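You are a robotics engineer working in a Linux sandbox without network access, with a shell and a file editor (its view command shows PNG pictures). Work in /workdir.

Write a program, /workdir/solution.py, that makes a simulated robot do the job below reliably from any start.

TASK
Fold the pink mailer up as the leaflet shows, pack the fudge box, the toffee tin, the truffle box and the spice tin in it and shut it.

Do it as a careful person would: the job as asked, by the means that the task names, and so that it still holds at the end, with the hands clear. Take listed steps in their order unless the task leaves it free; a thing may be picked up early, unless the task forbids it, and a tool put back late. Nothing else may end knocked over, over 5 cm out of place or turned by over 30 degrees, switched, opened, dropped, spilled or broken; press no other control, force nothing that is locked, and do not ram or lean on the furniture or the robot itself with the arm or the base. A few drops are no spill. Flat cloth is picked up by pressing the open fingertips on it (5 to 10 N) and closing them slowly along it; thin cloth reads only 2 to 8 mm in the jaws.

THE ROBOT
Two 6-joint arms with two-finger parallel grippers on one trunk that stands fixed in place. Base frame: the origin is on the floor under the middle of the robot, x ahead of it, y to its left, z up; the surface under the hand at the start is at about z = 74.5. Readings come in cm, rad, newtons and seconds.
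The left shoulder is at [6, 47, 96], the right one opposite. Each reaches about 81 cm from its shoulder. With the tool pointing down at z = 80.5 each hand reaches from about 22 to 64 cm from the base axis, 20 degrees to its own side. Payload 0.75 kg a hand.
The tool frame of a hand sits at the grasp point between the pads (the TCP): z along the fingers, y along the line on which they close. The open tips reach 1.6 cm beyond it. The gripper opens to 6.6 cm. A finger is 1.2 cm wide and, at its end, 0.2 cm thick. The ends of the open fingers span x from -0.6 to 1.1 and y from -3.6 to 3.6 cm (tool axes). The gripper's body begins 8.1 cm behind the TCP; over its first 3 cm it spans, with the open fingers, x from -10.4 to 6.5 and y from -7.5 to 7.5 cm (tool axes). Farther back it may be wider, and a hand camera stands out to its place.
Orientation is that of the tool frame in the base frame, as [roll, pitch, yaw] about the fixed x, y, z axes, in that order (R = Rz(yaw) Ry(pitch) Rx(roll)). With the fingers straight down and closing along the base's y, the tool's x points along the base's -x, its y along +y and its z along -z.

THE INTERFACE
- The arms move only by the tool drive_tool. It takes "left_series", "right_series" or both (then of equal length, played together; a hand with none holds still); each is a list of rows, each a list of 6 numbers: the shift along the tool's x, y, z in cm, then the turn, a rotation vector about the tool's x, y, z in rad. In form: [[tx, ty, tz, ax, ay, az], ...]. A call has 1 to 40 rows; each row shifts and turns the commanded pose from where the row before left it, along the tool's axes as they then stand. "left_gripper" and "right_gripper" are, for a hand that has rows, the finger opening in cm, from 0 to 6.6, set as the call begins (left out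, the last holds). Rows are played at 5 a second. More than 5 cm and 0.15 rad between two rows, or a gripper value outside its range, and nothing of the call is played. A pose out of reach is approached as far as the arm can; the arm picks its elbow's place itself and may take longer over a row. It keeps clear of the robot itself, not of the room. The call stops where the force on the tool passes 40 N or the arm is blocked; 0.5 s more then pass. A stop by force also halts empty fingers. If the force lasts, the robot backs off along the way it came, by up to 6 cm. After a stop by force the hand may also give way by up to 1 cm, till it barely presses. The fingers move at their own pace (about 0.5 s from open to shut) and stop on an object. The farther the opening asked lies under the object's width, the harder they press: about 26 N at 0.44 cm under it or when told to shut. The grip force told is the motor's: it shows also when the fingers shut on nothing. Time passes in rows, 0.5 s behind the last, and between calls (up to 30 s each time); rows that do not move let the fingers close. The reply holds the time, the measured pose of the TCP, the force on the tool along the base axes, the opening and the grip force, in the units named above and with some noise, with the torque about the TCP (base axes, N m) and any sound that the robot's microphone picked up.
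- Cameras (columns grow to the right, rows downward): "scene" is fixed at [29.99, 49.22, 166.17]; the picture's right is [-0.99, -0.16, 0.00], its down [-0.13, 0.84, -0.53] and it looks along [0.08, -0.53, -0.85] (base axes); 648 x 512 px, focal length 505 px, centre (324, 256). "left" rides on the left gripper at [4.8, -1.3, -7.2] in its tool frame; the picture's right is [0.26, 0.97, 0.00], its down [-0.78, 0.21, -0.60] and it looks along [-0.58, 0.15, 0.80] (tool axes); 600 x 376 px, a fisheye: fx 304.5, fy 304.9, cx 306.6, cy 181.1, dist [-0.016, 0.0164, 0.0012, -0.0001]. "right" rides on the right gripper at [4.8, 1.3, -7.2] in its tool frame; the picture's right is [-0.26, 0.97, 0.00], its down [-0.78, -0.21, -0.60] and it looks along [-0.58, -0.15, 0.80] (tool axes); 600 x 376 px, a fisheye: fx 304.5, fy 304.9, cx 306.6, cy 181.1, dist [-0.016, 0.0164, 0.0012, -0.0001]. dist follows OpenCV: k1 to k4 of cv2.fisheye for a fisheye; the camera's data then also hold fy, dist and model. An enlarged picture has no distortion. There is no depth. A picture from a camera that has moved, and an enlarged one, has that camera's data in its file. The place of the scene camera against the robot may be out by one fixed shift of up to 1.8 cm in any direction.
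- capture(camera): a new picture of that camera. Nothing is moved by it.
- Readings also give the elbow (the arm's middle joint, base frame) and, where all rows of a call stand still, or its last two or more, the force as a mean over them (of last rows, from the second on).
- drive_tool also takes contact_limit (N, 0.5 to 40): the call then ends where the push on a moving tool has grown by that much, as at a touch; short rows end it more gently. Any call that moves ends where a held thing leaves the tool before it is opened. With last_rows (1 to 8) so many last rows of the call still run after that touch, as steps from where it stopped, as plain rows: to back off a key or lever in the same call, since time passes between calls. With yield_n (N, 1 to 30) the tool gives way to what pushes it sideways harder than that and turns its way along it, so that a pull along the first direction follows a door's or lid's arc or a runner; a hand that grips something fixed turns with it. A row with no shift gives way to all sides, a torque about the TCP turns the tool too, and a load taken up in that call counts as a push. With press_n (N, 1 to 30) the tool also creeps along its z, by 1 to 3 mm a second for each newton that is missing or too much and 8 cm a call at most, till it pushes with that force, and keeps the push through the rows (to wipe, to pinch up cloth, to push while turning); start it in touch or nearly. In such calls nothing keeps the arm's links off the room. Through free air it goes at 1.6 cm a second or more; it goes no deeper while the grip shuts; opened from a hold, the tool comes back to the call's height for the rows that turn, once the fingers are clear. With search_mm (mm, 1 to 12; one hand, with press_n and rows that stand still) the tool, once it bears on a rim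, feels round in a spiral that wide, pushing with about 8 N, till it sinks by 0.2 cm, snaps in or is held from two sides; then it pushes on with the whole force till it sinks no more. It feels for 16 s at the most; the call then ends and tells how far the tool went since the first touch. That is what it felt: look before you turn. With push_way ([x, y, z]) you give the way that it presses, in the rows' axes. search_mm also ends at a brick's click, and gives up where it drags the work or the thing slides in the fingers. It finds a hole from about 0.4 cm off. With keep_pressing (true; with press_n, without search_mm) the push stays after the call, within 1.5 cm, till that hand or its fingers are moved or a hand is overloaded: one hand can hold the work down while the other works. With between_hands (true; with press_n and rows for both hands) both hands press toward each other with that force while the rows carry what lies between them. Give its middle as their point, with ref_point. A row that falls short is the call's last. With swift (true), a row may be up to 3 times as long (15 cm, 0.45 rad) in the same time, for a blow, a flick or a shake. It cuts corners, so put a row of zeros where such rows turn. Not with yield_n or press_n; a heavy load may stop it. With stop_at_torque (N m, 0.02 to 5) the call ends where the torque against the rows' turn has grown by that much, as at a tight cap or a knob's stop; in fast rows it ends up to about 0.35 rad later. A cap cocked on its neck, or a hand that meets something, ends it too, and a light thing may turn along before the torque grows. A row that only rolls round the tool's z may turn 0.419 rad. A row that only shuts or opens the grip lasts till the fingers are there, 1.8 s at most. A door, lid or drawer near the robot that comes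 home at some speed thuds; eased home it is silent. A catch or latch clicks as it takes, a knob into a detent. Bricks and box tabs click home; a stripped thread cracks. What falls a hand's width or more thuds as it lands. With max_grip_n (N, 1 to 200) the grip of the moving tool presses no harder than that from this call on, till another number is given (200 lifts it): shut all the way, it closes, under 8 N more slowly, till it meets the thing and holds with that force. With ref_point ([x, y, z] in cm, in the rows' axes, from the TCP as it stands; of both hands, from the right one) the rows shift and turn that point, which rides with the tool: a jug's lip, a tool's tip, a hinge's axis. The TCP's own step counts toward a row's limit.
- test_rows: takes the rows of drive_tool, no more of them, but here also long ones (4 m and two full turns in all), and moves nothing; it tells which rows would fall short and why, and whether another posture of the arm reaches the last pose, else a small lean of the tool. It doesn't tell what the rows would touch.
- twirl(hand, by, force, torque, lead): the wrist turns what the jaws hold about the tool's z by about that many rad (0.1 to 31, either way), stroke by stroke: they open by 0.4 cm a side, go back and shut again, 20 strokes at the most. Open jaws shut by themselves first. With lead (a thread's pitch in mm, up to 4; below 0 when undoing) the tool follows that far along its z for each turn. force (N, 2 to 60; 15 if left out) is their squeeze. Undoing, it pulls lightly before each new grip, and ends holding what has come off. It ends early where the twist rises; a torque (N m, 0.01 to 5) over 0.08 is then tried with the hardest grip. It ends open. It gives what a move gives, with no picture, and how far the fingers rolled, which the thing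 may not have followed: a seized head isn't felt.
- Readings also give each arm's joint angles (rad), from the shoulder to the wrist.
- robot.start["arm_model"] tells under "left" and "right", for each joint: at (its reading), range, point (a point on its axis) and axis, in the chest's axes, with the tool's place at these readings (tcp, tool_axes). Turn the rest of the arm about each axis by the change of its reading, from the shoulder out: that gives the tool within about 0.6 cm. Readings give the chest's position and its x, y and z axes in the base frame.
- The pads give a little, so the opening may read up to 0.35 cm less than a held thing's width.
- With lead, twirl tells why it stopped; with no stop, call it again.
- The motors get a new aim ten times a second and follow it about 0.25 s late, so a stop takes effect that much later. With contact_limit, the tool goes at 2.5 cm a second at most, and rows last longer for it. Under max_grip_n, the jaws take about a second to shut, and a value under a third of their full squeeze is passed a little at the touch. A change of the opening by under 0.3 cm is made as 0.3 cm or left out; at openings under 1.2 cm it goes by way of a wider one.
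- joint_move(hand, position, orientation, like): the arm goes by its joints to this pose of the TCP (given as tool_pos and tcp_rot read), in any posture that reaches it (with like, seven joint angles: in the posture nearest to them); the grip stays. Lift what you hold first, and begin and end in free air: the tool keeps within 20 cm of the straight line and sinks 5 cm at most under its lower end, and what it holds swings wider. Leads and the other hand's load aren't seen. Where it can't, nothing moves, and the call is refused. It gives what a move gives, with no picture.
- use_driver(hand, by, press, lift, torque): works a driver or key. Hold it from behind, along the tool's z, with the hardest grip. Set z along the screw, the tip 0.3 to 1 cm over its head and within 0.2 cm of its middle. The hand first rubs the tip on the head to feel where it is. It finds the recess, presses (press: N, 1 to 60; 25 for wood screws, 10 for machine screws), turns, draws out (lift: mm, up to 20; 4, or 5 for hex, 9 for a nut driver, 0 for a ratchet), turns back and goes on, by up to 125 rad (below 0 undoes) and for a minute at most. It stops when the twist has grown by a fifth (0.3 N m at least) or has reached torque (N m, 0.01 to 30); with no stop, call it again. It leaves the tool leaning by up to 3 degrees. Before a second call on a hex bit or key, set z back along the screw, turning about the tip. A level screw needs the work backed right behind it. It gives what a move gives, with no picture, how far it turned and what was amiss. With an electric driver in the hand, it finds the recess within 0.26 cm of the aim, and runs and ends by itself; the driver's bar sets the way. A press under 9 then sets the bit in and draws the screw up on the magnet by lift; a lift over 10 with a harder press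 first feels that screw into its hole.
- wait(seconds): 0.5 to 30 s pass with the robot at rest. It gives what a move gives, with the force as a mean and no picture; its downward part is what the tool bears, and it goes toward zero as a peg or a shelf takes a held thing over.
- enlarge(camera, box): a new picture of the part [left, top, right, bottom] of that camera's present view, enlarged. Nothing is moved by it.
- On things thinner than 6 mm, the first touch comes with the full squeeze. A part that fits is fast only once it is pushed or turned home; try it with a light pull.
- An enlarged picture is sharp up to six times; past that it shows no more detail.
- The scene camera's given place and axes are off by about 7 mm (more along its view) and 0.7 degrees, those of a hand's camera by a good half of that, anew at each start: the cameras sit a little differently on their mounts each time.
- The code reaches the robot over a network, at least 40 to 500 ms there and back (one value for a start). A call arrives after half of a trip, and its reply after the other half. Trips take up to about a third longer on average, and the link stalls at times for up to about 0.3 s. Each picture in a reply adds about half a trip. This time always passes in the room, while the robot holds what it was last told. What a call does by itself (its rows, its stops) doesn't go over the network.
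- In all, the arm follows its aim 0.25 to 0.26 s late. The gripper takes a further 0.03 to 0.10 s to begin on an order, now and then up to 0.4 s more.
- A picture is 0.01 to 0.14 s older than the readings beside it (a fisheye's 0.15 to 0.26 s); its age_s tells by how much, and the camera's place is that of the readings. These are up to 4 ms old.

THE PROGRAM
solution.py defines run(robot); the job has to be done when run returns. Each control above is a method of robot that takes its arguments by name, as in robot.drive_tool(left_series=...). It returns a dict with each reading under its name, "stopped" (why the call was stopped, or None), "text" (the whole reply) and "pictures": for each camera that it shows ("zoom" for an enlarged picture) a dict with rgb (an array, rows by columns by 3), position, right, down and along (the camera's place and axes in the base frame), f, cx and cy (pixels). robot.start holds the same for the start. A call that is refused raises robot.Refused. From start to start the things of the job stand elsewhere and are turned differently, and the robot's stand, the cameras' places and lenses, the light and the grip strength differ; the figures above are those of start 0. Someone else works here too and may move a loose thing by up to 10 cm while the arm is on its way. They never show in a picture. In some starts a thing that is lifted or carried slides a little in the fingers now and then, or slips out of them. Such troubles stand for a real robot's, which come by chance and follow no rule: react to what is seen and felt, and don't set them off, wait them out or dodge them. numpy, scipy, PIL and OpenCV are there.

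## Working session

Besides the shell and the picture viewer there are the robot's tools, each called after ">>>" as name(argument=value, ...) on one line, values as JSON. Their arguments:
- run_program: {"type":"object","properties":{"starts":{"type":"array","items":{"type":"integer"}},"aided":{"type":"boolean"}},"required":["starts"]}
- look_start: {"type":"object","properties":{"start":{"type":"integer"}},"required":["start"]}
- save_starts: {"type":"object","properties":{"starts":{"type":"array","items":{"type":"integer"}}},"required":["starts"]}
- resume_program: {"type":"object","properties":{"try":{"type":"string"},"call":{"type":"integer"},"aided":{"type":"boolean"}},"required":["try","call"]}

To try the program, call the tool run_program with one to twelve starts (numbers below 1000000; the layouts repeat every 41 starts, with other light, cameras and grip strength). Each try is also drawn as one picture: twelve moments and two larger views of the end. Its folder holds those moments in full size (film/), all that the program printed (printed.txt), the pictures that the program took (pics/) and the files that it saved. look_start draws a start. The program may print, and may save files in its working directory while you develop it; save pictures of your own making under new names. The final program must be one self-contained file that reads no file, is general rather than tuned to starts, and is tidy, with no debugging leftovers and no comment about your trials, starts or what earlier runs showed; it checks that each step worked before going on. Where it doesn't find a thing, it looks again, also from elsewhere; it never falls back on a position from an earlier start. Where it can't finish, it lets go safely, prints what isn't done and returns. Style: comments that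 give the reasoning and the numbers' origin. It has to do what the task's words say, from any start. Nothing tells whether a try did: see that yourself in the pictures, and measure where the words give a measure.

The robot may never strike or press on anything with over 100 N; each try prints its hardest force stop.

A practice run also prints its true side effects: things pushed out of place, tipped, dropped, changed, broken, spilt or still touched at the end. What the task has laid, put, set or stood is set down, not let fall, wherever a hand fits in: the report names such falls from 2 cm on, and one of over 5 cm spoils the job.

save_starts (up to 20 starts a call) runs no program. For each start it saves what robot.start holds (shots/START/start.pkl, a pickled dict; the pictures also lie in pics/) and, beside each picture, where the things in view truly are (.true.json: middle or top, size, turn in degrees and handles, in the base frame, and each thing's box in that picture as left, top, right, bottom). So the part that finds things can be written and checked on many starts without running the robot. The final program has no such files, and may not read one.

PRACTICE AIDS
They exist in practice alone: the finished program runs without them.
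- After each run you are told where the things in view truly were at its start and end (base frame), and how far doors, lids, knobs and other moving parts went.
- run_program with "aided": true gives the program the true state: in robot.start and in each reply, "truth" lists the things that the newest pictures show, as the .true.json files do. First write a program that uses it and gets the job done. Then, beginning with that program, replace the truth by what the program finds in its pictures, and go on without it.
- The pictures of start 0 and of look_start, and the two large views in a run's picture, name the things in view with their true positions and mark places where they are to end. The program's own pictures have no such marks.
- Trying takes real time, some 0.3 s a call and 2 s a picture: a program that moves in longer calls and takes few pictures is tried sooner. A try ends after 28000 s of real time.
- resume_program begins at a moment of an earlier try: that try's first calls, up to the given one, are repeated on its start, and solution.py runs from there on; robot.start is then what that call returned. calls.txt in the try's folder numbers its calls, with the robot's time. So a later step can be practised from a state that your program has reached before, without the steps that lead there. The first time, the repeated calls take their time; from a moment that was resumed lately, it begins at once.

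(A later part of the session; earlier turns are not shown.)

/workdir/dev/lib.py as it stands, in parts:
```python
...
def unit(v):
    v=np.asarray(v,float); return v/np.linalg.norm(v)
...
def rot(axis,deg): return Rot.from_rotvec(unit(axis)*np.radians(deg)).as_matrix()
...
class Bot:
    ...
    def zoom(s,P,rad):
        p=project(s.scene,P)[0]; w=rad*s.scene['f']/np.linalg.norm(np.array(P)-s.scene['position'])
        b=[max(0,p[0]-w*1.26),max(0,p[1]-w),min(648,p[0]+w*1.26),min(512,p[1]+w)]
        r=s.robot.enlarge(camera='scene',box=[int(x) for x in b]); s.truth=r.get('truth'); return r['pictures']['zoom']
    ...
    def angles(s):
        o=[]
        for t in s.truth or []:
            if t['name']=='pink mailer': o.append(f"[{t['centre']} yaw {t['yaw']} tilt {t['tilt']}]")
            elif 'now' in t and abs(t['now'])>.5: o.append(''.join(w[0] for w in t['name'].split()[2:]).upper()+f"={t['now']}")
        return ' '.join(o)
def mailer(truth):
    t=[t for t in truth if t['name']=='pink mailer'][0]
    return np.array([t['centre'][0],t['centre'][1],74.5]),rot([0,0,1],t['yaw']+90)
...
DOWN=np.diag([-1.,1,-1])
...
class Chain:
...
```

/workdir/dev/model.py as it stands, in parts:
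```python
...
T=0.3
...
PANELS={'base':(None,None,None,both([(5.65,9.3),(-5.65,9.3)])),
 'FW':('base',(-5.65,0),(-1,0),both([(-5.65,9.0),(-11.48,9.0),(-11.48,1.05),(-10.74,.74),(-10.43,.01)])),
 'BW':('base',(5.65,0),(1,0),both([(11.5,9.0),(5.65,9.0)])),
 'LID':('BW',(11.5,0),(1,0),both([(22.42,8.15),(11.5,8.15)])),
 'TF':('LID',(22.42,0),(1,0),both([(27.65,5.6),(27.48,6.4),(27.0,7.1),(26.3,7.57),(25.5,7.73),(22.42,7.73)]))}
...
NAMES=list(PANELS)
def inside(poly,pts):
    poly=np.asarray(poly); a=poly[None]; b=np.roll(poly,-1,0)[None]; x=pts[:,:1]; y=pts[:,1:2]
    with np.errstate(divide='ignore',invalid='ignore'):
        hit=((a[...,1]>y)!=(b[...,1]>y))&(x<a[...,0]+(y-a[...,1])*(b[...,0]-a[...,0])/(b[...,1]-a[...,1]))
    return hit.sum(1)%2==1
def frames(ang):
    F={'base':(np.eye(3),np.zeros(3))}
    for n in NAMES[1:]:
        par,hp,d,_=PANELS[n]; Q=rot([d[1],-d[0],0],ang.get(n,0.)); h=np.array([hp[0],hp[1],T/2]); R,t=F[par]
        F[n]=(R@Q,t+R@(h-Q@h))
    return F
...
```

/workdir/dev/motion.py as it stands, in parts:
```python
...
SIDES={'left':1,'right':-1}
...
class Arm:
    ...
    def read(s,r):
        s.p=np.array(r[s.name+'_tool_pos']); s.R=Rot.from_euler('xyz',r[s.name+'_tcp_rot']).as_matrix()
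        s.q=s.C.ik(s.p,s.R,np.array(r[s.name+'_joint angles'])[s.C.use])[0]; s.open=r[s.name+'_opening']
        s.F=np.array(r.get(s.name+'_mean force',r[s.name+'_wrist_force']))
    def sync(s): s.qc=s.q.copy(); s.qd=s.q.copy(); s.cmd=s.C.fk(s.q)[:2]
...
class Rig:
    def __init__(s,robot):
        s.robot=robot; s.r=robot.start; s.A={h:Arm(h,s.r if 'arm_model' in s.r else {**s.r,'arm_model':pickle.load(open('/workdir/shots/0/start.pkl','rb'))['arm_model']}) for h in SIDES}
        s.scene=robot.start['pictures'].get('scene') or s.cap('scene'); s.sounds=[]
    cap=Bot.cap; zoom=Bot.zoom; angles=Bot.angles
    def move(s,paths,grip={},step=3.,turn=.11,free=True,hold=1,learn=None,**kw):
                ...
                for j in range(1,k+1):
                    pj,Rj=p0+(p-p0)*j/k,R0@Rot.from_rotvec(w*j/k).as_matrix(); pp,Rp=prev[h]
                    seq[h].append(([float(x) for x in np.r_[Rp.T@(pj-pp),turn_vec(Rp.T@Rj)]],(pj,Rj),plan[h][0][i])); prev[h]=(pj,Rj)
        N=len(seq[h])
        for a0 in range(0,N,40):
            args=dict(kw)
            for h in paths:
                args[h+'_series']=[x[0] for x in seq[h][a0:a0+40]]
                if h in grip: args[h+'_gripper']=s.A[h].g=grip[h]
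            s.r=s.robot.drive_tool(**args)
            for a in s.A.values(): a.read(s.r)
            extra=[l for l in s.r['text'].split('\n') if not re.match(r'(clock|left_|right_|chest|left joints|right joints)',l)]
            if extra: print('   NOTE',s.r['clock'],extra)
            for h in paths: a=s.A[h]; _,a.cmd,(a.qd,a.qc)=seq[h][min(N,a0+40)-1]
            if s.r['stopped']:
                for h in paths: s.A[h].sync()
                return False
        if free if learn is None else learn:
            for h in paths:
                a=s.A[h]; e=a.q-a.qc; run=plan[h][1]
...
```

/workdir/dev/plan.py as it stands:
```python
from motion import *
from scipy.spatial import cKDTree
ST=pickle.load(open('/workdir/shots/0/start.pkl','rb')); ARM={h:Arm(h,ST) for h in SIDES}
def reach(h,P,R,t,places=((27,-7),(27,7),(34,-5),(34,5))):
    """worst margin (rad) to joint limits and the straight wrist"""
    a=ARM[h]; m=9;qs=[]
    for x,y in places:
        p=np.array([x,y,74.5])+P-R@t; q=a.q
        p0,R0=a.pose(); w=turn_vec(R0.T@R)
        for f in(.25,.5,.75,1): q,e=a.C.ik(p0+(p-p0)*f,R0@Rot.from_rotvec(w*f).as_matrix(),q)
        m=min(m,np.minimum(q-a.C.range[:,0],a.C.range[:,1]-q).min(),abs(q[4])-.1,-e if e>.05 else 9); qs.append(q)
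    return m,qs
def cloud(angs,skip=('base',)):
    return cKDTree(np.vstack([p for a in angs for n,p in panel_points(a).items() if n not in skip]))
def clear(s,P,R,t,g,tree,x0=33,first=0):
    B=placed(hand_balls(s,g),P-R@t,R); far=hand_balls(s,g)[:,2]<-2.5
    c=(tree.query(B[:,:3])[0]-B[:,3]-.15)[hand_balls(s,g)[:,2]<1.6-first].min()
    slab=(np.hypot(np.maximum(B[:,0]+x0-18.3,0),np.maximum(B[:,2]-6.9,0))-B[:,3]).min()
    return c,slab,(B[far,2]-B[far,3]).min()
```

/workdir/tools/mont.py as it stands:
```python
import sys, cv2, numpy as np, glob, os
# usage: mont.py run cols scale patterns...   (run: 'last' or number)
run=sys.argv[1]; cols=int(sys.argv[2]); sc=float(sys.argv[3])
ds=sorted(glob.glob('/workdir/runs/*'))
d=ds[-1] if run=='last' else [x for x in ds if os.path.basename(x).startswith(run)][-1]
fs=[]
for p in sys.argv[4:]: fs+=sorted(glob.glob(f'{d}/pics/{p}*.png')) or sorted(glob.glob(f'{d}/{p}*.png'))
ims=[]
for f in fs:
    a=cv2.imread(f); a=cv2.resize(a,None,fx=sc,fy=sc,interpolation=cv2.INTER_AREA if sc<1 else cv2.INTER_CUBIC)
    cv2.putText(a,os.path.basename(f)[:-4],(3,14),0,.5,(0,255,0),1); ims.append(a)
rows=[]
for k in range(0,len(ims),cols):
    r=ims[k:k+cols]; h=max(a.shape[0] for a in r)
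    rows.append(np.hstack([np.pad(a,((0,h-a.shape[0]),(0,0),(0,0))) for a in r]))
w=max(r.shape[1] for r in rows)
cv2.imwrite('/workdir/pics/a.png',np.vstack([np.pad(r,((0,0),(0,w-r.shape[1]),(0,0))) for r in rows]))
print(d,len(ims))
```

```bash
cd /workdir; cat > /tmp/a.py <<'E'
from plan import *
np.set_printoptions(precision=3)
for h in SIDES:
    C=ARM[h].C; p,R,J=C.fk(np.zeros(6)); print(h,p,R)
    q=np.zeros(6); R=np.eye(3); t=np.zeros(3)
    for k,j in enumerate(C.use):
        print(k,R@C.pt[j]+t,R@unit(C.ax[j]))
        Q=Rot.from_rotvec(unit(C.ax[j])*(q[k]-C.q0[j])).as_matrix(); t=t+R@(C.pt[j]-Q@C.pt[j]); R=R@Q
for s in range(1,8):
    st=pickle.load(open(f'shots/{s}/start.pkl','rb'))
    for h in SIDES:
        C=Chain(st['arm_model'][h],np.array(st['chest position'])); print(s,h,C.fk(np.zeros(6))[0],C.pt[1],st['chest position'],np.round(st['chest axes'][0],3))
E
tools/py /tmp/a.py
```

```text
left [ 11.947  47.004 175.973] [[ 1.     0.001 -0.001]
 [-0.001  1.    -0.   ]
 [ 0.001  0.     1.   ]]
0 [ 5.99 47.01 91.2 ] [ 0.  0. -1.]
1 [ 5.99 47.01 96.  ] [-0.  1.  0.]
2 [ 11.947  47.012 126.004] [-0.  1.  0.]
3 [ 11.947  47.014 145.998] [-0. -0. -1.]
4 [ 11.949  47.005 156.001] [0. 1. 0.]
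5 [ 11.951  47.009 166.482] [-0.  0. -1.]
right [ 11.934 -46.985 175.981] [[ 1.    -0.001 -0.001]
 [ 0.001  1.     0.   ]
 [ 0.001 -0.     1.   ]]
0 [  5.99 -46.99  91.19] [0. 0. 1.]
1 [  5.99 -46.99  96.  ] [-0.  1.  0.]
2 [ 11.945 -46.99  126.002] [-0.  1. -0.]
3 [ 11.95  -46.984 145.998] [-0. -0.  1.]
4 [ 11.942 -46.994 156.   ] [-0.  1.  0.]
5 [ 11.94  -46.987 166.481] [-0.  0.  1.]
1 left [ 11.951  47.018 175.973] [ 6.02 47.01 96.  ] [0.02, 0.01, 96.0] [1. 0. 0.]
1 right [ 11.958 -46.995 175.978] [  6.02 -46.99  96.  ] [0.02, 0.01, 96.0] [1. 0. 0.]
2 left [ 11.951  46.998 175.973] [ 6. 47. 96.] [0.0, 0.0, 96.0] [1. 0. 0.]
2 right [ 11.938 -46.997 175.968] [  6. -47.  96.] [0.0, 0.0, 96.0] [1. 0. 0.]
3 left [ 11.938  47.005 176.001] [ 6.   47.01 96.02] [-0.0, 0.01, 96.02] [1. 0. 0.]
3 right [ 11.955 -46.984 175.989] [  6.   -46.99  96.02] [-0.0, 0.01, 96.02] [1. 0. 0.]
4 left [ 11.923  47.009 175.996] [ 5.98 47.01 96.01] [-0.02, 0.01, 96.01] [1. 0. 0.]
4 right [ 11.928 -46.994 175.989] [  5.98 -46.99  96.01] [-0.02, 0.01, 96.01] [1. 0. 0.]
5 left [ 11.934  47.014 175.973] [ 5.99 47.01 96.01] [-0.01, 0.01, 96.01] [1. 0. 0.]
5 right [ 11.936 -46.986 175.985] [  5.99 -46.99  96.01] [-0.01, 0.01, 96.01] [1. 0. 0.]
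6 left [ 11.947  47.011 175.975] [ 6.   47.01 96.  ] [-0.0, 0.01, 96.0] [1. 0. 0.]
6 right [ 11.948 -46.993 175.969] [  6.   -46.99  96.  ] [-0.0, 0.01, 96.0] [1. 0. 0.]
7 left [ 11.958  47.003 176.   ] [ 6.01 47.   96.01] [0.01, -0.0, 96.01] [1. 0. 0.]
7 right [ 11.959 -47.008 175.979] [  6.01 -47.    96.01] [0.01, -0.0, 96.01] [1. 0. 0.]
```

```bash
cd /workdir; cat > dev/arm.py <<'E'
from model import *
import re
from scipy.spatial import cKDTree
SIDES={'left':1,'right':-1}; OTHER={'left':'right','right':'left'}
def turn_vec(R): return Rot.from_matrix(R).as_rotvec()
def lean(s,tilt,az=90,roll=0): return rot(Z,s*(90-az))@rot(X,-s*tilt)@DOWN@rot(Z,s*roll)
def tip(side=0,g=0): return np.array([.25,side*(g/2+.06),1.6])
UPPER,BEND,FORE,HAND=30.585,.196,30.,19.98
LOW=np.array([-3.05,-1.82,.03,-3.05,.12,-3.05]); HIGH=np.array([3.05,1.22,3.11,3.05,2.2,3.05])
def spin(k,a):
    R=np.zeros(np.shape(a)+(3,3)); i,j=(k+1)%3,(k+2)%3
    R[...,k,k]=1; R[...,i,i]=R[...,j,j]=np.cos(a); R[...,j,i]=np.sin(a); R[...,i,j]=-np.sin(a); return R
def shoulder(s): return np.array([6.,47*s,96.])
def fk(s,q,joints=False):
    q=np.asarray(q); A=spin(2,q[...,0]); F=A@spin(1,q[...,1]+q[...,2])
    e=shoulder(s)+UPPER*(A@spin(1,q[...,1]+BEND))[...,2]; w=e+FORE*F[...,2]
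    R=F@spin(2,q[...,3])@spin(1,q[...,4])@spin(2,q[...,5]); p=w+HAND*R[...,2]
    return (p,R,e,w) if joints else (p,R)
def ik(s,p,R):
    d=p-HAND*R[...,2]-shoulder(s); r=np.hypot(d[...,0],d[...,1]); a=np.arctan2(d[...,1],d[...,0])
    c=(r**2+d[...,2]**2-UPPER**2-FORE**2)/(2*UPPER*FORE); e=np.arccos(np.clip(c,-1,1))
    b=np.arctan2(r,d[...,2])-np.arctan2(FORE*np.sin(e),UPPER+FORE*np.cos(e))
    W=np.swapaxes(spin(2,a)@spin(1,b+e),-1,-2)@R
    return np.stack([a,b-BEND,e+BEND,np.arctan2(W[...,1,2],W[...,0,2]),np.arccos(np.clip(W[...,2,2],-1,1)),np.arctan2(W[...,2,1],-W[...,2,0])],-1)
def margin(q):
    """least distance (rad) of a joint path to a limit, the straight wrist or the stretched elbow"""
    q=np.atleast_2d(q); m=min((q-LOW).min(),(HIGH-q).min(),q[:,2].min()-BEND-.15)
    return m if len(q)<2 or np.abs(np.diff(q,axis=0)).max()<2 else -1
def hand_balls(s,g):
    B=[]
    for sg in(1,-1):
        for d,xs,y,r in((1.2,(.2,),.35,.45),(2.4,(-.45,.6),.7,.55),(3.6,(-.9,.8),1.0,.7),(5,(-1.4,1.0),1.35,.9),(6.8,(-2,0,1.6),1.7,1.05),(8.3,(-1,1),1.7,1.1)):
            B+=[(x,sg*(g/2+y),1.6-d,r) for x in xs]
    B+=[(x,y,-8.7,1.6) for x in(-.8,.8) for y in np.linspace(-6.4,6.4,7)]
    B+=[(-9.3,y,-11.3,2.3) for y in(-.8,.8)]+[(-7.6,0,-12.7,2.5),(-4.5,0,-12.2,1.6),(5.3,-1.3*s,-8,1.5),(3.3,-s,-9,1.2),(0,0,-12,3.3),(0,0,-16,3.3),(0,0,-20,3.6)]
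    return np.array(B)
def arm_balls(s,q,g):
    p,R,e,w=fk(s,np.atleast_2d(q),True); B=hand_balls(s,g); f=np.linspace(.15,1,6)[:,None]
    return np.concatenate([p[:,None]+B[:,:3]@np.swapaxes(R,1,2),w[:,None]+f*(e-w)[:,None]],1),np.r_[B[:,3],np.full(6,4.)]
def panel_grid(step=.7):
    G={}
    for n in NAMES:
        poly=np.array(PANELS[n][3]); lo,hi=poly.min(0),poly.max(0)
        g=np.stack(np.meshgrid(*[np.linspace(a+.02,b-.02,int((b-a)/step)+2) for a,b in zip(lo,hi)]),-1).reshape(-1,2); g=np.r_[g[inside(poly,g)],poly]
        G[n]=np.c_[g,np.full(len(g),T/2)]
    return G
GRID=panel_grid()
def cloud(angs,skip=()):
    return np.vstack([GRID[n]@R.T+t for a in angs for n,(R,t) in frames(a).items() if n not in skip])
def between(a,b,step,turn):
    (p0,R0),(p,R)=a,b; w=turn_vec(R0.T@R); k=int(max(np.linalg.norm(p-p0)/step,np.linalg.norm(w)/turn)+1-1e-6) or 1
    return [(p0+(p-p0)*j/k,R0@Rot.from_rotvec(w*j/k).as_matrix()) for j in range(1,k+1)]
class Arm:
    def __init__(s,name,r):
        s.name=name; s.s=SIDES[name]
        s.lo=np.array([-3.5,-8,-13,-4.5,-2,-4])*1e-3; s.hi=np.array([3.5,30,4,4.5,8,4])*1e-3
        s.read(r); s.sync(); s.dp=np.zeros(3); s.dR=np.eye(3); s.g=s.open
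    def read(s,r):
        s.q=ik(s.s,np.array(r[s.name+'_tool_pos']),Rot.from_euler('xyz',r[s.name+'_tcp_rot']).as_matrix()); s.open=r[s.name+'_opening']
        s.F=np.array(r.get(s.name+'_mean force',r[s.name+'_wrist_force']))
    def sync(s): s.qc=s.q.copy(); s.qd=s.q.copy()
    def pose(s,q=None):
        p,R=fk(s.s,s.q if q is None else q); return p+s.dp,R@s.dR
    def ik(s,p,R): return ik(s.s,p-s.dp,R@s.dR.T)
    def line(s,poses,step=3.,start=None):
        last=s.pose(s.qd) if start is None else start; L=[]
        for pose,st in zip(poses,np.broadcast_to(step,len(poses))): L+=between(last,pose,st,.11); last=pose
        return s.ik(np.array([x[0] for x in L]),np.array([x[1] for x in L]))
class Rig:
    def __init__(s,robot):
        s.robot=robot; s.r=robot.start; s.A={h:Arm(h,s.r) for h in SIDES}
        s.scene=robot.start['pictures'].get('scene') or s.cap('scene'); s.truth=robot.start.get('truth'); s.ang={}; s.rng=np.random.default_rng(0)
        s.tree=None
    cap=Bot.cap; zoom=Bot.zoom
    def play(s,paths,grip={},hold=1,learn=False,**kw):
        """paths: hand -> joint angles, one row each"""
        n=max(len(q) for q in paths.values())+hold; plan={}; runs={}
        for h,Q in paths.items():
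            a=s.A[h]
            if margin(np.r_[[a.qd],Q])<-.07 or (Q[:,2]<BEND+.01).any(): raise RuntimeError(f'{h} cannot reach {Q.min(0)} {Q.max(0)}')
            q=a.qd; o=a.qc-q; L=[]; run=np.zeros(6)
            for q2 in list(Q)+[Q[-1]]*(n-len(Q)):
                d=q2-q; o=np.clip(o+12*d,-a.hi,-a.lo); run=np.where(run*d>=0,run+d,d); q=q2; L.append((q,q+o))
            plan[h]=L; runs[h]=run
        seq={h:[] for h in paths}; prev={h:fk(s.A[h].s,s.A[h].qc) for h in paths}
        for i in range(n):
            tgt={h:fk(s.A[h].s,plan[h][i][1]) for h in paths}
            k=max(len(between(prev[h],tgt[h],4.9,.148)) for h in paths)
            for h in paths:
                (p0,R0),(p,R)=prev[h],tgt[h]; w=turn_vec(R0.T@R)
                for j in range(1,k+1):
                    pj,Rj=p0+(p-p0)*j/k,R0@Rot.from_rotvec(w*j/k).as_matrix(); pp,Rp=prev[h]
                    seq[h].append(([float(x) for x in np.r_[Rp.T@(pj-pp),turn_vec(Rp.T@Rj)]],plan[h][i])); prev[h]=(pj,Rj)
        N=len(seq[h])
        for a0 in range(0,N,40):
            args=dict(kw)
            for h in paths:
                args[h+'_series']=[x[0] for x in seq[h][a0:a0+40]]
                if h in grip: args[h+'_gripper']=s.A[h].g=grip[h]
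            s.r=s.robot.drive_tool(**args)
            for a in s.A.values(): a.read(s.r)
            extra=[l for l in s.r['text'].split('\n') if not re.match(r'(clock|left_|right_|chest|left joints|right joints)',l)]
            if extra: print('   NOTE',s.r['clock'],extra)
            for h in paths: a=s.A[h]; a.qd,a.qc=seq[h][min(N,a0+40)-1][1]
            if s.r['stopped']:
                for h in paths: s.A[h].sync()
                return False
        if learn:
            for h in paths:
                a=s.A[h]; e=a.q-a.qc; run=runs[h]
                a.lo=np.where(run>.02,a.lo+.5*np.clip(e-a.lo,-.01,.01),a.lo); a.hi=np.where(run<-.02,a.hi+.5*np.clip(e-a.hi,-.01,.01),a.hi); a.hi=np.maximum(a.hi,a.lo); a.qd=a.q.copy()
        return True
    def stroke(s,h,poses,step=1.,grip=None,**kw):
        return s.play({h:s.A[h].line(poses,step)},{} if grip is None else {h:grip},**kw)
    def gaps(s,h,Q,g,tree,other=True):
        """clearance (cm) at each posture: of the card, the furniture and the other arm"""
        a=s.A[h]; P,r=arm_balls(a.s,Q,g); P=P+a.dp
        d=np.minimum(tree.query(P,distance_upper_bound=12)[0],P[...,2]-74.5)
        d=np.minimum(d,np.hypot(np.maximum(P[...,0]-18.3,0),np.maximum(P[...,2]-81.4,0)))
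        if other:
            o=s.A[OTHER[h]]; Po,ro=arm_balls(o.s,o.q,o.g)
            d=np.minimum(d,(np.linalg.norm(P[:,:,None]-Po[0]-o.dp,axis=3)-ro).min(2)-1)
        return (d-r).min(1)
    def joint_line(s,h,qs):
        Q=[]
        for q0,q1 in zip(qs,qs[1:]):
            f=np.linspace(0,1,41)[:,None]; L=q0+f*(q1-q0); p,R=fk(s.A[h].s,L)
            c=np.max([np.linalg.norm(np.diff(p,axis=0),axis=1)/4.2,np.linalg.norm(turn_vec(np.swapaxes(R[:-1],1,2)@R[1:]),axis=1)/.135,np.full(40,np.abs(q1-q0).max()/40/.2)],0)
            c=np.r_[0,np.cumsum(c)]; Q+=list(q0+np.interp(np.linspace(0,c[-1],int(c[-1])+2)[1:],c,f[:,0])[:,None]*(q1-q0))
        return np.array(Q)
    def route(s,h,goal,g,room=2.5):
        a=s.A[h]; ends=np.array([a.q,goal]); e=s.gaps(h,ends,g,s.tree)-.3; pe,Re=fk(a.s,ends)
        def ok(Q):
            Q=np.r_[(Q+np.r_[[a.q],Q[:-1]])/2,Q]; p=fk(a.s,Q)[0]
            need=np.minimum(room,(e+.15*np.linalg.norm(p[:,None]-pe,axis=2)).min(1)); return (s.gaps(h,Q,g,s.tree)>=need).all()
        C=[s.joint_line(h,ends)]
        if ok(C[0]): return C[0]
        for i in range(300):
            out=[a.ik(p+a.dp-R[:,2]*s.rng.uniform(0,8)+Z*s.rng.uniform(0,8+i/15)+s.rng.normal(size=3)*i/60*[1,1,0],R@a.dR) for p,R in zip(pe,Re)]
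            if min(margin(q) for q in out)>0: C.append(s.joint_line(h,[a.q]+[out[:1],out[1:],out][i%3]+[goal]))
        for Q in sorted(C[1:],key=len):
            if ok(Q): return Q
        raise RuntimeError(f'no way for {h}; ends {e}')
    def travel(s,h,pose,grip=None):
        a=s.A[h]; g=a.g if grip is None else grip; goal=a.ik(*pose)
        if margin(goal)<0: raise RuntimeError(f'{h} goal {goal}')
        return s.play({h:s.route(h,goal,max(g,a.g))},{h:g},learn=True)
SHORT={'left':'L','right':'R','outer wall':'OW','wall top':'WT','inner wall':'IW','front ear':'FE','back ear':'BE','lid wing':'WG','front wall':'FW','back wall':'BW','lid':'LID','tuck flap':'TF'}
def short(n):
    n=n[12:]
    if n in SHORT: return SHORT[n]
    s,_,r=n.partition(' '); return SHORT.get(s,s)+SHORT.get(r,r)
class Dev(Rig):
    """development only: state from the truth"""
    def absorb(s):
        for t in s.truth or []:
            if t['name']=='pink mailer': s.O,s.M=mailer([t]); s.info=f"[{t['centre']} yaw {t['yaw']+90:.0f} tilt {t['tilt']}]"
            elif 'now' in t: s.ang[short(t['name'])]=t['now']
        s.tree=cKDTree(s.O+cloud([s.ang])@s.M.T)
    def at(s,P,R,t): return (s.O+s.M@(np.array(P,float)-R@t),s.M@R)
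    def where(s,h,t): p,R=s.A[h].pose(); return s.M.T@(p+R@t-s.O)
    def look(s,tag,h=None,t=None,cam='zoom',P=(2,0,6),rad=20):
        if cam=='zoom': s.zoom(s.O+s.M@np.array(P,float),rad)
        else: s.cap(cam)
        s.absorb(); seen={short(t['name']) for t in s.truth}
        print(tag,s.r['clock'],*((s.where(h,t),s.A[h].F.round()) if h else ()),s.info,' '.join(f"{k}={v:.0f}{'' if k in seen else '?'}" for k,v in s.ang.items() if abs(v)>1))
E
cat > solution.py <<'E'
import sys; sys.path.insert(0,'/workdir/dev')
from arm import *
def run(robot):
    b=Dev(robot); b.absorb(); at=b.at
    Rh=lean(-1,38,90,180); Rl=lean(1,35); t=tip(1,6.6); H=np.array([-3.5,-6,0])
    b.travel('right',at(H+3*Z,Rh,tip()),0); b.travel('left',at((18,14,3),Rl,t),6.6)
    b.play({'right':b.A['right'].line([at(H-1.2*Z,Rh,tip())],.6),'left':b.A['left'].line([at((18,14,-.4),Rl,t)],.6)})
    print(b.where('right',tip()),b.A['right'].F); b.look('down','left',t); z=b.where('left',t)[2]
    b.stroke('left',[at((18,12.4,z-.25),Rl,t)],.3); b.look('in','left',t)
    for P in ((18,12.1,z+1),(18,11.6,z+2),(18,10.9,z+3),(18,14,z+2.5),(18,14,z+.5),(18,11.5,z+.5),(17.5,11.5,z+3),(16,11.5,z+6),(14,11.5,z+9)):
        b.stroke('left',[at(P,Rl,t)],.4); b.look(str(np.round(P,1)),'left',t)
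E
cat > /tmp/a.py <<'E'
from arm import *
st=pickle.load(open('shots/5/start.pkl','rb'))
for h in SIDES: print(Arm(h,st).q,st[h+'_joint angles'],fk(SIDES[h],Arm(h,st).q)[0],st[h+'_tool_pos'])
E
tools/py /tmp/a.py
```

```text
[-0.93  0.41  1.16  0.    1.59 -0.93] [0.929, 0.407, 0.0, 1.161, 0.0, 1.59, 0.927] [ 34.15   9.35 101.36] [34.15, 9.35, 101.36]
[ 0.7   0.1   1.52 -0.    1.54  0.7 ] [0.7, 0.096, 0.0, 1.515, 0.0, 1.543, 0.698] [ 35.48 -22.16 104.14] [35.48, -22.16, 104.14]
```

>>> run_program(starts=[5], aided=true)

```text
start 5: the program ran to its end; ended at 36 s after 24 calls; force stops 0; side effects: gift is still touched; picture: runs/012_start5/film.png
truly, at the start (base frame, cm): pink mailer middle [33.4, -2.4, 74.6], turned -93.0 degrees; fudge box middle [41.5, 40.4, 76.3], turned 143.0 degrees; pink mailer inside top [33.8, -2.4, 74.8], turned -93.0 degrees; toffee tin middle [35.6, 33.6, 76.3], turned 132.0 degrees; truffle box middle [34.4, -45.9, 76.3], turned 6.0 degrees; spice tin middle [34.0, -36.9, 76.3], turned -5.0 degrees; pink mailer left outer wall middle [34.2, 9.8, 74.6], turned to -0.0 degrees (shut 90.0, open 0.0); pink mailer left wall top middle [34.4, 13.1, 74.6], turned to 0.0 degrees (shut 90.0, open 0.0); pink mailer left inner wall middle [34.6, 16.2, 74.6], turned to 0.0 degrees (shut 90.0, open 0.0); pink mailer left front ear middle [25.7, 9.6, 74.6], turned to -0.0 degrees (shut 90.0, open 0.0); pink mailer left back ear middle [42.5, 8.6, 74.6], turned to 0.0 degrees (shut 90.0, open 0.0); pink mailer right inner wall middle [32.3, -21.0, 74.6], turned to 0.0 degrees (shut 90.0, open 0.0); pink mailer right wall top middle [32.5, -17.8, 74.6], turned to 0.0 degrees (shut 90.0, open 0.0); pink mailer front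 wall middle [24.9, -1.9, 74.6], turned to 0.0 degrees (shut 90.0, open 0.0); pink mailer back wall middle [42.0, -2.9, 74.6], turned to -0.0 degrees (shut 90.0, open 0.0); pink mailer right outer wall middle [32.7, -14.6, 74.6], turned to -0.0 degrees (shut 90.0, open 0.0)
truly, at the end (base frame, cm): pink mailer middle [34.2, -2.0, 74.6], turned -97.0 degrees; fudge box middle [41.5, 40.4, 76.3], turned 143.0 degrees; pink mailer inside top [34.6, -2.1, 74.8], turned -97.0 degrees; toffee tin middle [35.6, 33.6, 76.3], turned 132.0 degrees; truffle box middle [34.4, -45.9, 76.3], turned 6.0 degrees; spice tin middle [34.0, -36.9, 76.3], turned -5.0 degrees; pink mailer right outer wall middle [32.7, -14.2, 74.7], turned to 0.0 degrees (shut 90.0, open 0.0); pink mailer right front ear middle [24.4, -12.3, 74.7], turned to 0.0 degrees (shut 90.0, open 0.0); pink mailer right wall top middle [32.2, -17.4, 74.7], turned to -0.0 degrees (shut 90.0, open 0.0); pink mailer front wall middle [25.8, -0.9, 74.7], turned to 0.0 degrees (shut 90.0, open 0.0); pink mailer right inner wall middle [31.8, -20.5, 74.7], turned to -0.0 degrees (shut 90.0, open 0.0); pink mailer left lid wing middle [52.5, 6.0, 74.7], turned to 0.0 degrees (shut 90.0, open 0.0); pink mailer right back ear middle [41.1, -14.5, 74.7], turned to 0.0 degrees (shut 90.0, open 0.0); pink mailer left back ear middle [44.1, 8.3, 74.7], turned to 0.0 degrees (shut 90.0, open 0.0); pink mailer back wall middle [42.7, -3.1, 74.7], turned to -0.0 degrees (shut 90.0, open 0.0); pink mailer lid middle [51.0, -4.2, 74.6], turned to -0.0 degrees (shut 90.0, open 0.0)
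truly, parts that move: pink mailer left outer wall turns from 90 (shut) to 0 (open) degrees: -0 at the start, -0 to -0 on the way, -0 at the end; pink mailer left wall top turns from 90 (shut) to 0 (open) degrees: 0 at the start, 0 to 0 on the way, 0 at the end; pink mailer left inner wall turns from 90 (shut) to 0 (open) degrees: 0 at the start, 0 to 0 on the way, 0 at the end; pink mailer left front ear turns from 90 (shut) to 0 (open) degrees: -0 at the start, -0 to -0 on the way, -0 at the end; pink mailer left back ear turns from 90 (shut) to 0 (open) degrees: 0 at the start, 0 to 0 on the way, 0 at the end; pink mailer right inner wall turns from 90 (shut) to 0 (open) degrees: 0 at the start, 0 to 0 on the way, -0 at the end; pink mailer right wall top turns from 90 (shut) to 0 (open) degrees: 0 at the start, 0 to 0 on the way, -0 at the end; pink mailer front wall turns from 90 (shut) to 0 (open) degrees: 0 at the start, 0 to 0 on the way, 0 at the end
   NOTE 10.5 ["right hand out of reach, approached as far as the arm can: row 8 (row 8: the arm would meet the robot's body; short by 0.5 cm and 0.0 rad)"]
[-3.28 -5.62  0.25] [ -6.9 -10.7  17.4]
down 10.5 [17.48 13.63  0.08] [-19.  12.  11.] [[33.7, -2.0, 74.6] yaw -4 tilt 0] 
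in 12.9 [17.46 13.09  0.11] [-18.  13.   7.] [[34.1, -2.1, 74.6] yaw -6 tilt 0] 
[18.  12.1  1.1] 15.2 [17.52 12.18  0.92] [-20.  12.   4.] [[34.2, -2.1, 74.6] yaw -7 tilt 0] 
[18.  11.6  2.1] 17.2 [17.93 11.38  1.85] [-21.  13.   4.] [[34.2, -2.1, 74.6] yaw -7 tilt 0] 
[18.  10.9  3.1] 19.2 [17.93 10.71  2.9 ] [-17.  10.   1.] [[34.2, -2.1, 74.6] yaw -7 tilt 0] 
[18.  14.   2.6] 22.0 [17.8  13.95  1.99] [ 22. -13.  -6.] [[34.2, -2.1, 74.6] yaw -7 tilt 0] 
[18.  14.   0.6] 24.2 [17.93 13.99  0.4 ] [-18.  11.   5.] [[34.2, -2.1, 74.6] yaw -7 tilt 0] 
[18.  11.5  0.6] 26.8 [17.87 11.32  0.46] [-20.  13.   3.] [[34.2, -2.1, 74.6] yaw -7 tilt 0] 
[17.5 11.5  3.1] 29.5 [17.23 11.32  2.43] [ 21. -13.  -7.] [[34.2, -2.0, 74.6] yaw -7 tilt 0] 
[16.  11.5  6.1] 32.5 [15.82 11.41  5.51] [ 18. -12.  -5.] [[34.2, -2.0, 74.6] yaw -7 tilt 0] 
[14.  11.5  9.1] 35.7 [13.89 11.42  8.67] [ 18. -12.  -4.] [[34.2, -2.0, 74.6] yaw -7 tilt 0]
```

```bash
cd /workdir; python3 tools/mont.py last 2 1 '00[4-9]_zoom' '010_zoom'; ls runs/012_start5/pics | head -30
```

```text
/workdir/runs/012_start5 3
000_left.json
000_left.png
000_right.json
000_right.png
000_scene.json
000_scene.png
005_zoom.json
005_zoom.png
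008_zoom.json
008_zoom.png
010_zoom.json
010_zoom.png
012_zoom.json
012_zoom.png
015_zoom.json
015_zoom.png
017_zoom.json
017_zoom.png
019_zoom.json
019_zoom.png
022_zoom.json
022_zoom.png
025_zoom.json
025_zoom.png
027_zoom.json
027_zoom.png
030_zoom.json
030_zoom.png
```

View /workdir/pics/a.png

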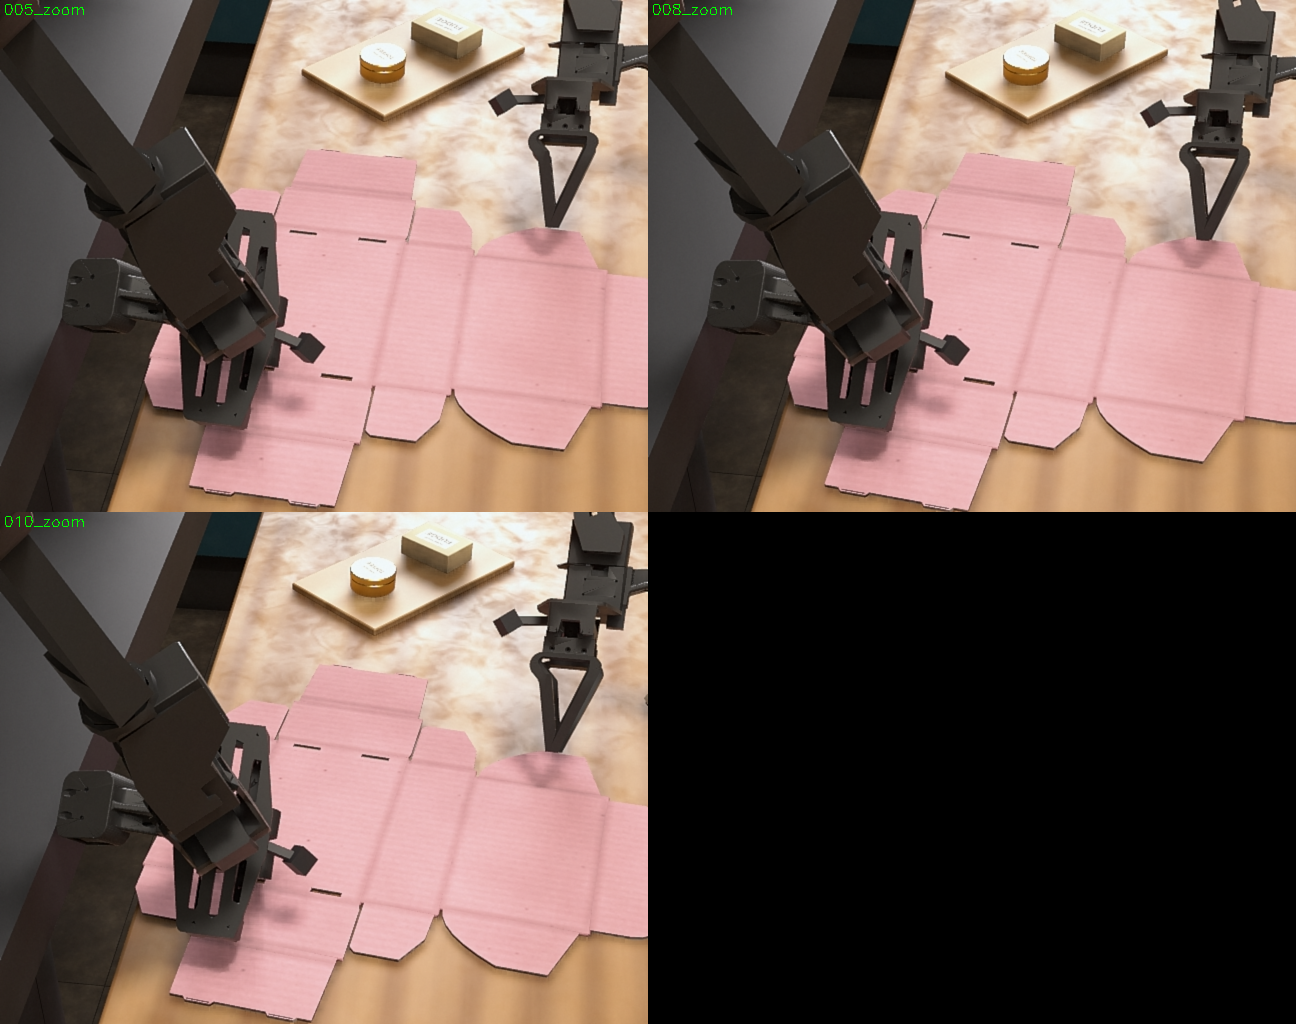

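```bash
cd /workdir; cat > /tmp/a.py <<'E'
from arm import *
for roll in(45,-45,135,-135):
    R=lean(1,35,95,roll); sd=1 if R[2,1]<0 else -1; t=tip(sd,6.6)
    print(roll,sd,'inner normal',-sd*R[:,1],'x',R[:,0],[round(margin(ik(1,np.array([x+20.5,y+11.8,74.5])-R@t,R)),2) for x,y in((33.4,-2.4),(35,0),(23,0),(23,6))])
E
tools/py /tmp/a.py
```

```text
45 1 inner normal [-0.75 -0.52  0.41] x [-0.65  0.64 -0.41] [np.float64(0.27), np.float64(0.26), np.float64(0.54), np.float64(0.56)]
-45 1 inner normal [ 0.65 -0.64  0.41] x [-0.75 -0.52  0.41] [np.float64(0.08), np.float64(0.06), np.float64(0.44), np.float64(0.51)]
135 -1 inner normal [ 0.65 -0.64  0.41] x [ 0.75  0.52 -0.41] [np.float64(0.09), np.float64(0.08), np.float64(0.45), np.float64(0.38)]
-135 -1 inner normal [-0.75 -0.52  0.41] x [ 0.65 -0.64  0.41] [np.float64(0.28), np.float64(0.27), np.float64(0.53), np.float64(0.55)]
```

```bash
cd /workdir; cat > solution.py <<'E'
import sys; sys.path.insert(0,'/workdir/dev')
from arm import *
def run(robot):
    b=Dev(robot); b.absorb(); at=b.at
    Rh=lean(-1,42,75,0); Rl=lean(1,35,95,-135); t=tip(-1,6.6); H=np.array([-3.5,-6,0])
    E=np.array([20.7,11.2,0]); d=unit([.9,.43,0])
    b.travel('right',at(H+3*Z,Rh,tip()),0); b.travel('left',at(E+1.3*d+3*Z,Rl,t),6.6)
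    b.play({'right':b.A['right'].line([at(H+1*Z,Rh,tip()),at(H-1.5*Z,Rh,tip())],.6),'left':b.A['left'].line([at(E+1.3*d-.4*Z,Rl,t)],.6)})
    print(b.where('right',tip()),b.A['right'].F); look=lambda tag,**k:b.look(tag,'left',t,**k); look('down',P=(20,10,0),rad=8); z=b.where('left',t)[2]
    b.stroke('left',[at(E-.5*d+(z-.25)*Z,Rl,t)],.3); look('in',P=(20,10,0),rad=8)
    for k,w in((-.6,.7),(-.8,2),(-1.2,4),(-2,6.5),(-3.2,9)):
        b.stroke('left',[at(E+k*d+(z+w)*Z,Rl,t)],.4); look(str((k,w)),P=(16,5,3),rad=14)
E
```

```text
(no output)
```

>>> run_program(starts=[5], aided=true)

```text
start 5: the program ran to its end; ended at 25 s after 16 calls; force stops 0; side effects: gift is still touched; picture: runs/013_start5/film.png
truly, at the start (base frame, cm): pink mailer middle [33.4, -2.4, 74.6], turned -93.0 degrees; fudge box middle [41.5, 40.4, 76.3], turned 143.0 degrees; pink mailer inside top [33.8, -2.4, 74.8], turned -93.0 degrees; toffee tin middle [35.6, 33.6, 76.3], turned 132.0 degrees; truffle box middle [34.4, -45.9, 76.3], turned 6.0 degrees; spice tin middle [34.0, -36.9, 76.3], turned -5.0 degrees; pink mailer left outer wall middle [34.2, 9.8, 74.6], turned to -0.0 degrees (shut 90.0, open 0.0); pink mailer left wall top middle [34.4, 13.1, 74.6], turned to 0.0 degrees (shut 90.0, open 0.0); pink mailer left inner wall middle [34.6, 16.2, 74.6], turned to 0.0 degrees (shut 90.0, open 0.0); pink mailer left front ear middle [25.7, 9.6, 74.6], turned to -0.0 degrees (shut 90.0, open 0.0); pink mailer left back ear middle [42.5, 8.6, 74.6], turned to 0.0 degrees (shut 90.0, open 0.0); pink mailer right inner wall middle [32.3, -21.0, 74.6], turned to 0.0 degrees (shut 90.0, open 0.0); pink mailer right wall top middle [32.5, -17.8,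 74.6], turned to 0.0 degrees (shut 90.0, open 0.0); pink mailer front wall middle [24.9, -1.9, 74.6], turned to 0.0 degrees (shut 90.0, open 0.0); pink mailer back wall middle [42.0, -2.9, 74.6], turned to -0.0 degrees (shut 90.0, open 0.0); pink mailer right outer wall middle [32.7, -14.6, 74.6], turned to -0.0 degrees (shut 90.0, open 0.0)
truly, at the end (base frame, cm): pink mailer middle [33.6, -0.9, 74.6], turned -90.0 degrees; fudge box middle [41.5, 40.4, 76.3], turned 143.0 degrees; pink mailer inside top [34.0, -0.9, 74.8], turned -90.0 degrees; toffee tin middle [35.6, 33.6, 76.3], turned 132.0 degrees; truffle box middle [34.4, -45.9, 76.3], turned 6.0 degrees; spice tin middle [34.0, -36.9, 76.3], turned -5.0 degrees; pink mailer right outer wall middle [33.6, -13.1, 74.7], turned to 0.0 degrees (shut 90.0, open 0.0); pink mailer right front ear middle [25.2, -12.4, 74.7], turned to 0.0 degrees (shut 90.0, open 0.0); pink mailer right wall top middle [33.6, -16.4, 74.7], turned to -0.0 degrees (shut 90.0, open 0.0); pink mailer front wall middle [25.0, -0.9, 74.7], turned to 0.2 degrees (shut 90.0, open 0.0); pink mailer left lid wing middle [50.6, 9.5, 74.7], turned to 0.6 degrees (shut 90.0, open 0.0); pink mailer right inner wall middle [33.6, -19.5, 74.7], turned to -0.0 degrees (shut 90.0, open 0.0); pink mailer right back ear middle [42.0, -12.3, 74.7], turned to -0.0 degrees (shut 90.0, open 0.0); pink mailer left back ear middle [42.0, 10.6, 74.7], turned to 0.0 degrees (shut 90.0, open 0.0); pink mailer back wall middle [42.1, -0.9, 74.7], turned to 0.1 degrees (shut 90.0, open 0.0); pink mailer lid middle [50.5, -0.9, 74.7], turned to -0.2 degrees (shut 90.0, open 0.0)
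truly, parts that move: pink mailer left outer wall turns from 90 (shut) to 0 (open) degrees: -0 at the start, -0 to -0 on the way, -0 at the end; pink mailer left wall top turns from 90 (shut) to 0 (open) degrees: 0 at the start, 0 to 0 on the way, 0 at the end; pink mailer left inner wall turns from 90 (shut) to 0 (open) degrees: 0 at the start, 0 to 0 on the way, 0 at the end; pink mailer left front ear turns from 90 (shut) to 0 (open) degrees: -0 at the start, -0 to -0 on the way, -0 at the end; pink mailer left back ear turns from 90 (shut) to 0 (open) degrees: 0 at the start, 0 to 0 on the way, 0 at the end; pink mailer right inner wall turns from 90 (shut) to 0 (open) degrees: 0 at the start, 0 to 0 on the way, -0 at the end; pink mailer right wall top turns from 90 (shut) to 0 (open) degrees: 0 at the start, 0 to 0 on the way, -0 at the end; pink mailer front wall turns from 90 (shut) to 0 (open) degrees: 0 at the start, 0 to 0.2 on the way, 0.2 at the end
[-3.03 -5.11  0.31] [ -9.4 -13.5  27.1]
down 10.9 [21.25 10.88  0.07] [-17.  11.   9.] [[34.0, -1.4, 74.6] yaw -4 tilt 0] 
in 12.8 [20.9  10.66  0.08] [ 24. -10.  -4.] [[34.0, -1.3, 74.6] yaw -3 tilt 0] 
(-0.6, 0.7) 14.6 [20.9  10.77  0.31] [16. -7. -8.] [[33.8, -1.1, 74.6] yaw -2 tilt 0] 
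(-0.8, 2) 16.6 [20.83 10.83  1.76] [ 22. -10.  -6.] [[33.6, -1.0, 74.6] yaw -1 tilt 0] LWG=2 LID=3
(-1.2, 4) 19.0 [20.46 10.74  3.92] [22. -8. -6.] [[33.5, -0.9, 74.6] yaw 0 tilt 0] LWG=5 LID=7
(-2, 6.5) 21.6 [18.8  10.31  6.28] [17. -9. -6.] [[33.5, -0.9, 74.6] yaw 0 tilt 0] 
(-3.2, 9) 24.2 [17.43  9.75  8.75] [15. -9. -5.] [[33.6, -0.9, 74.6] yaw 0 tilt 0]
```

```bash
cd /workdir; python3 tools/mont.py last 3 .8 '0[0-9][0-9]_zoom'
```

```text
/workdir/runs/013_start5 7
```

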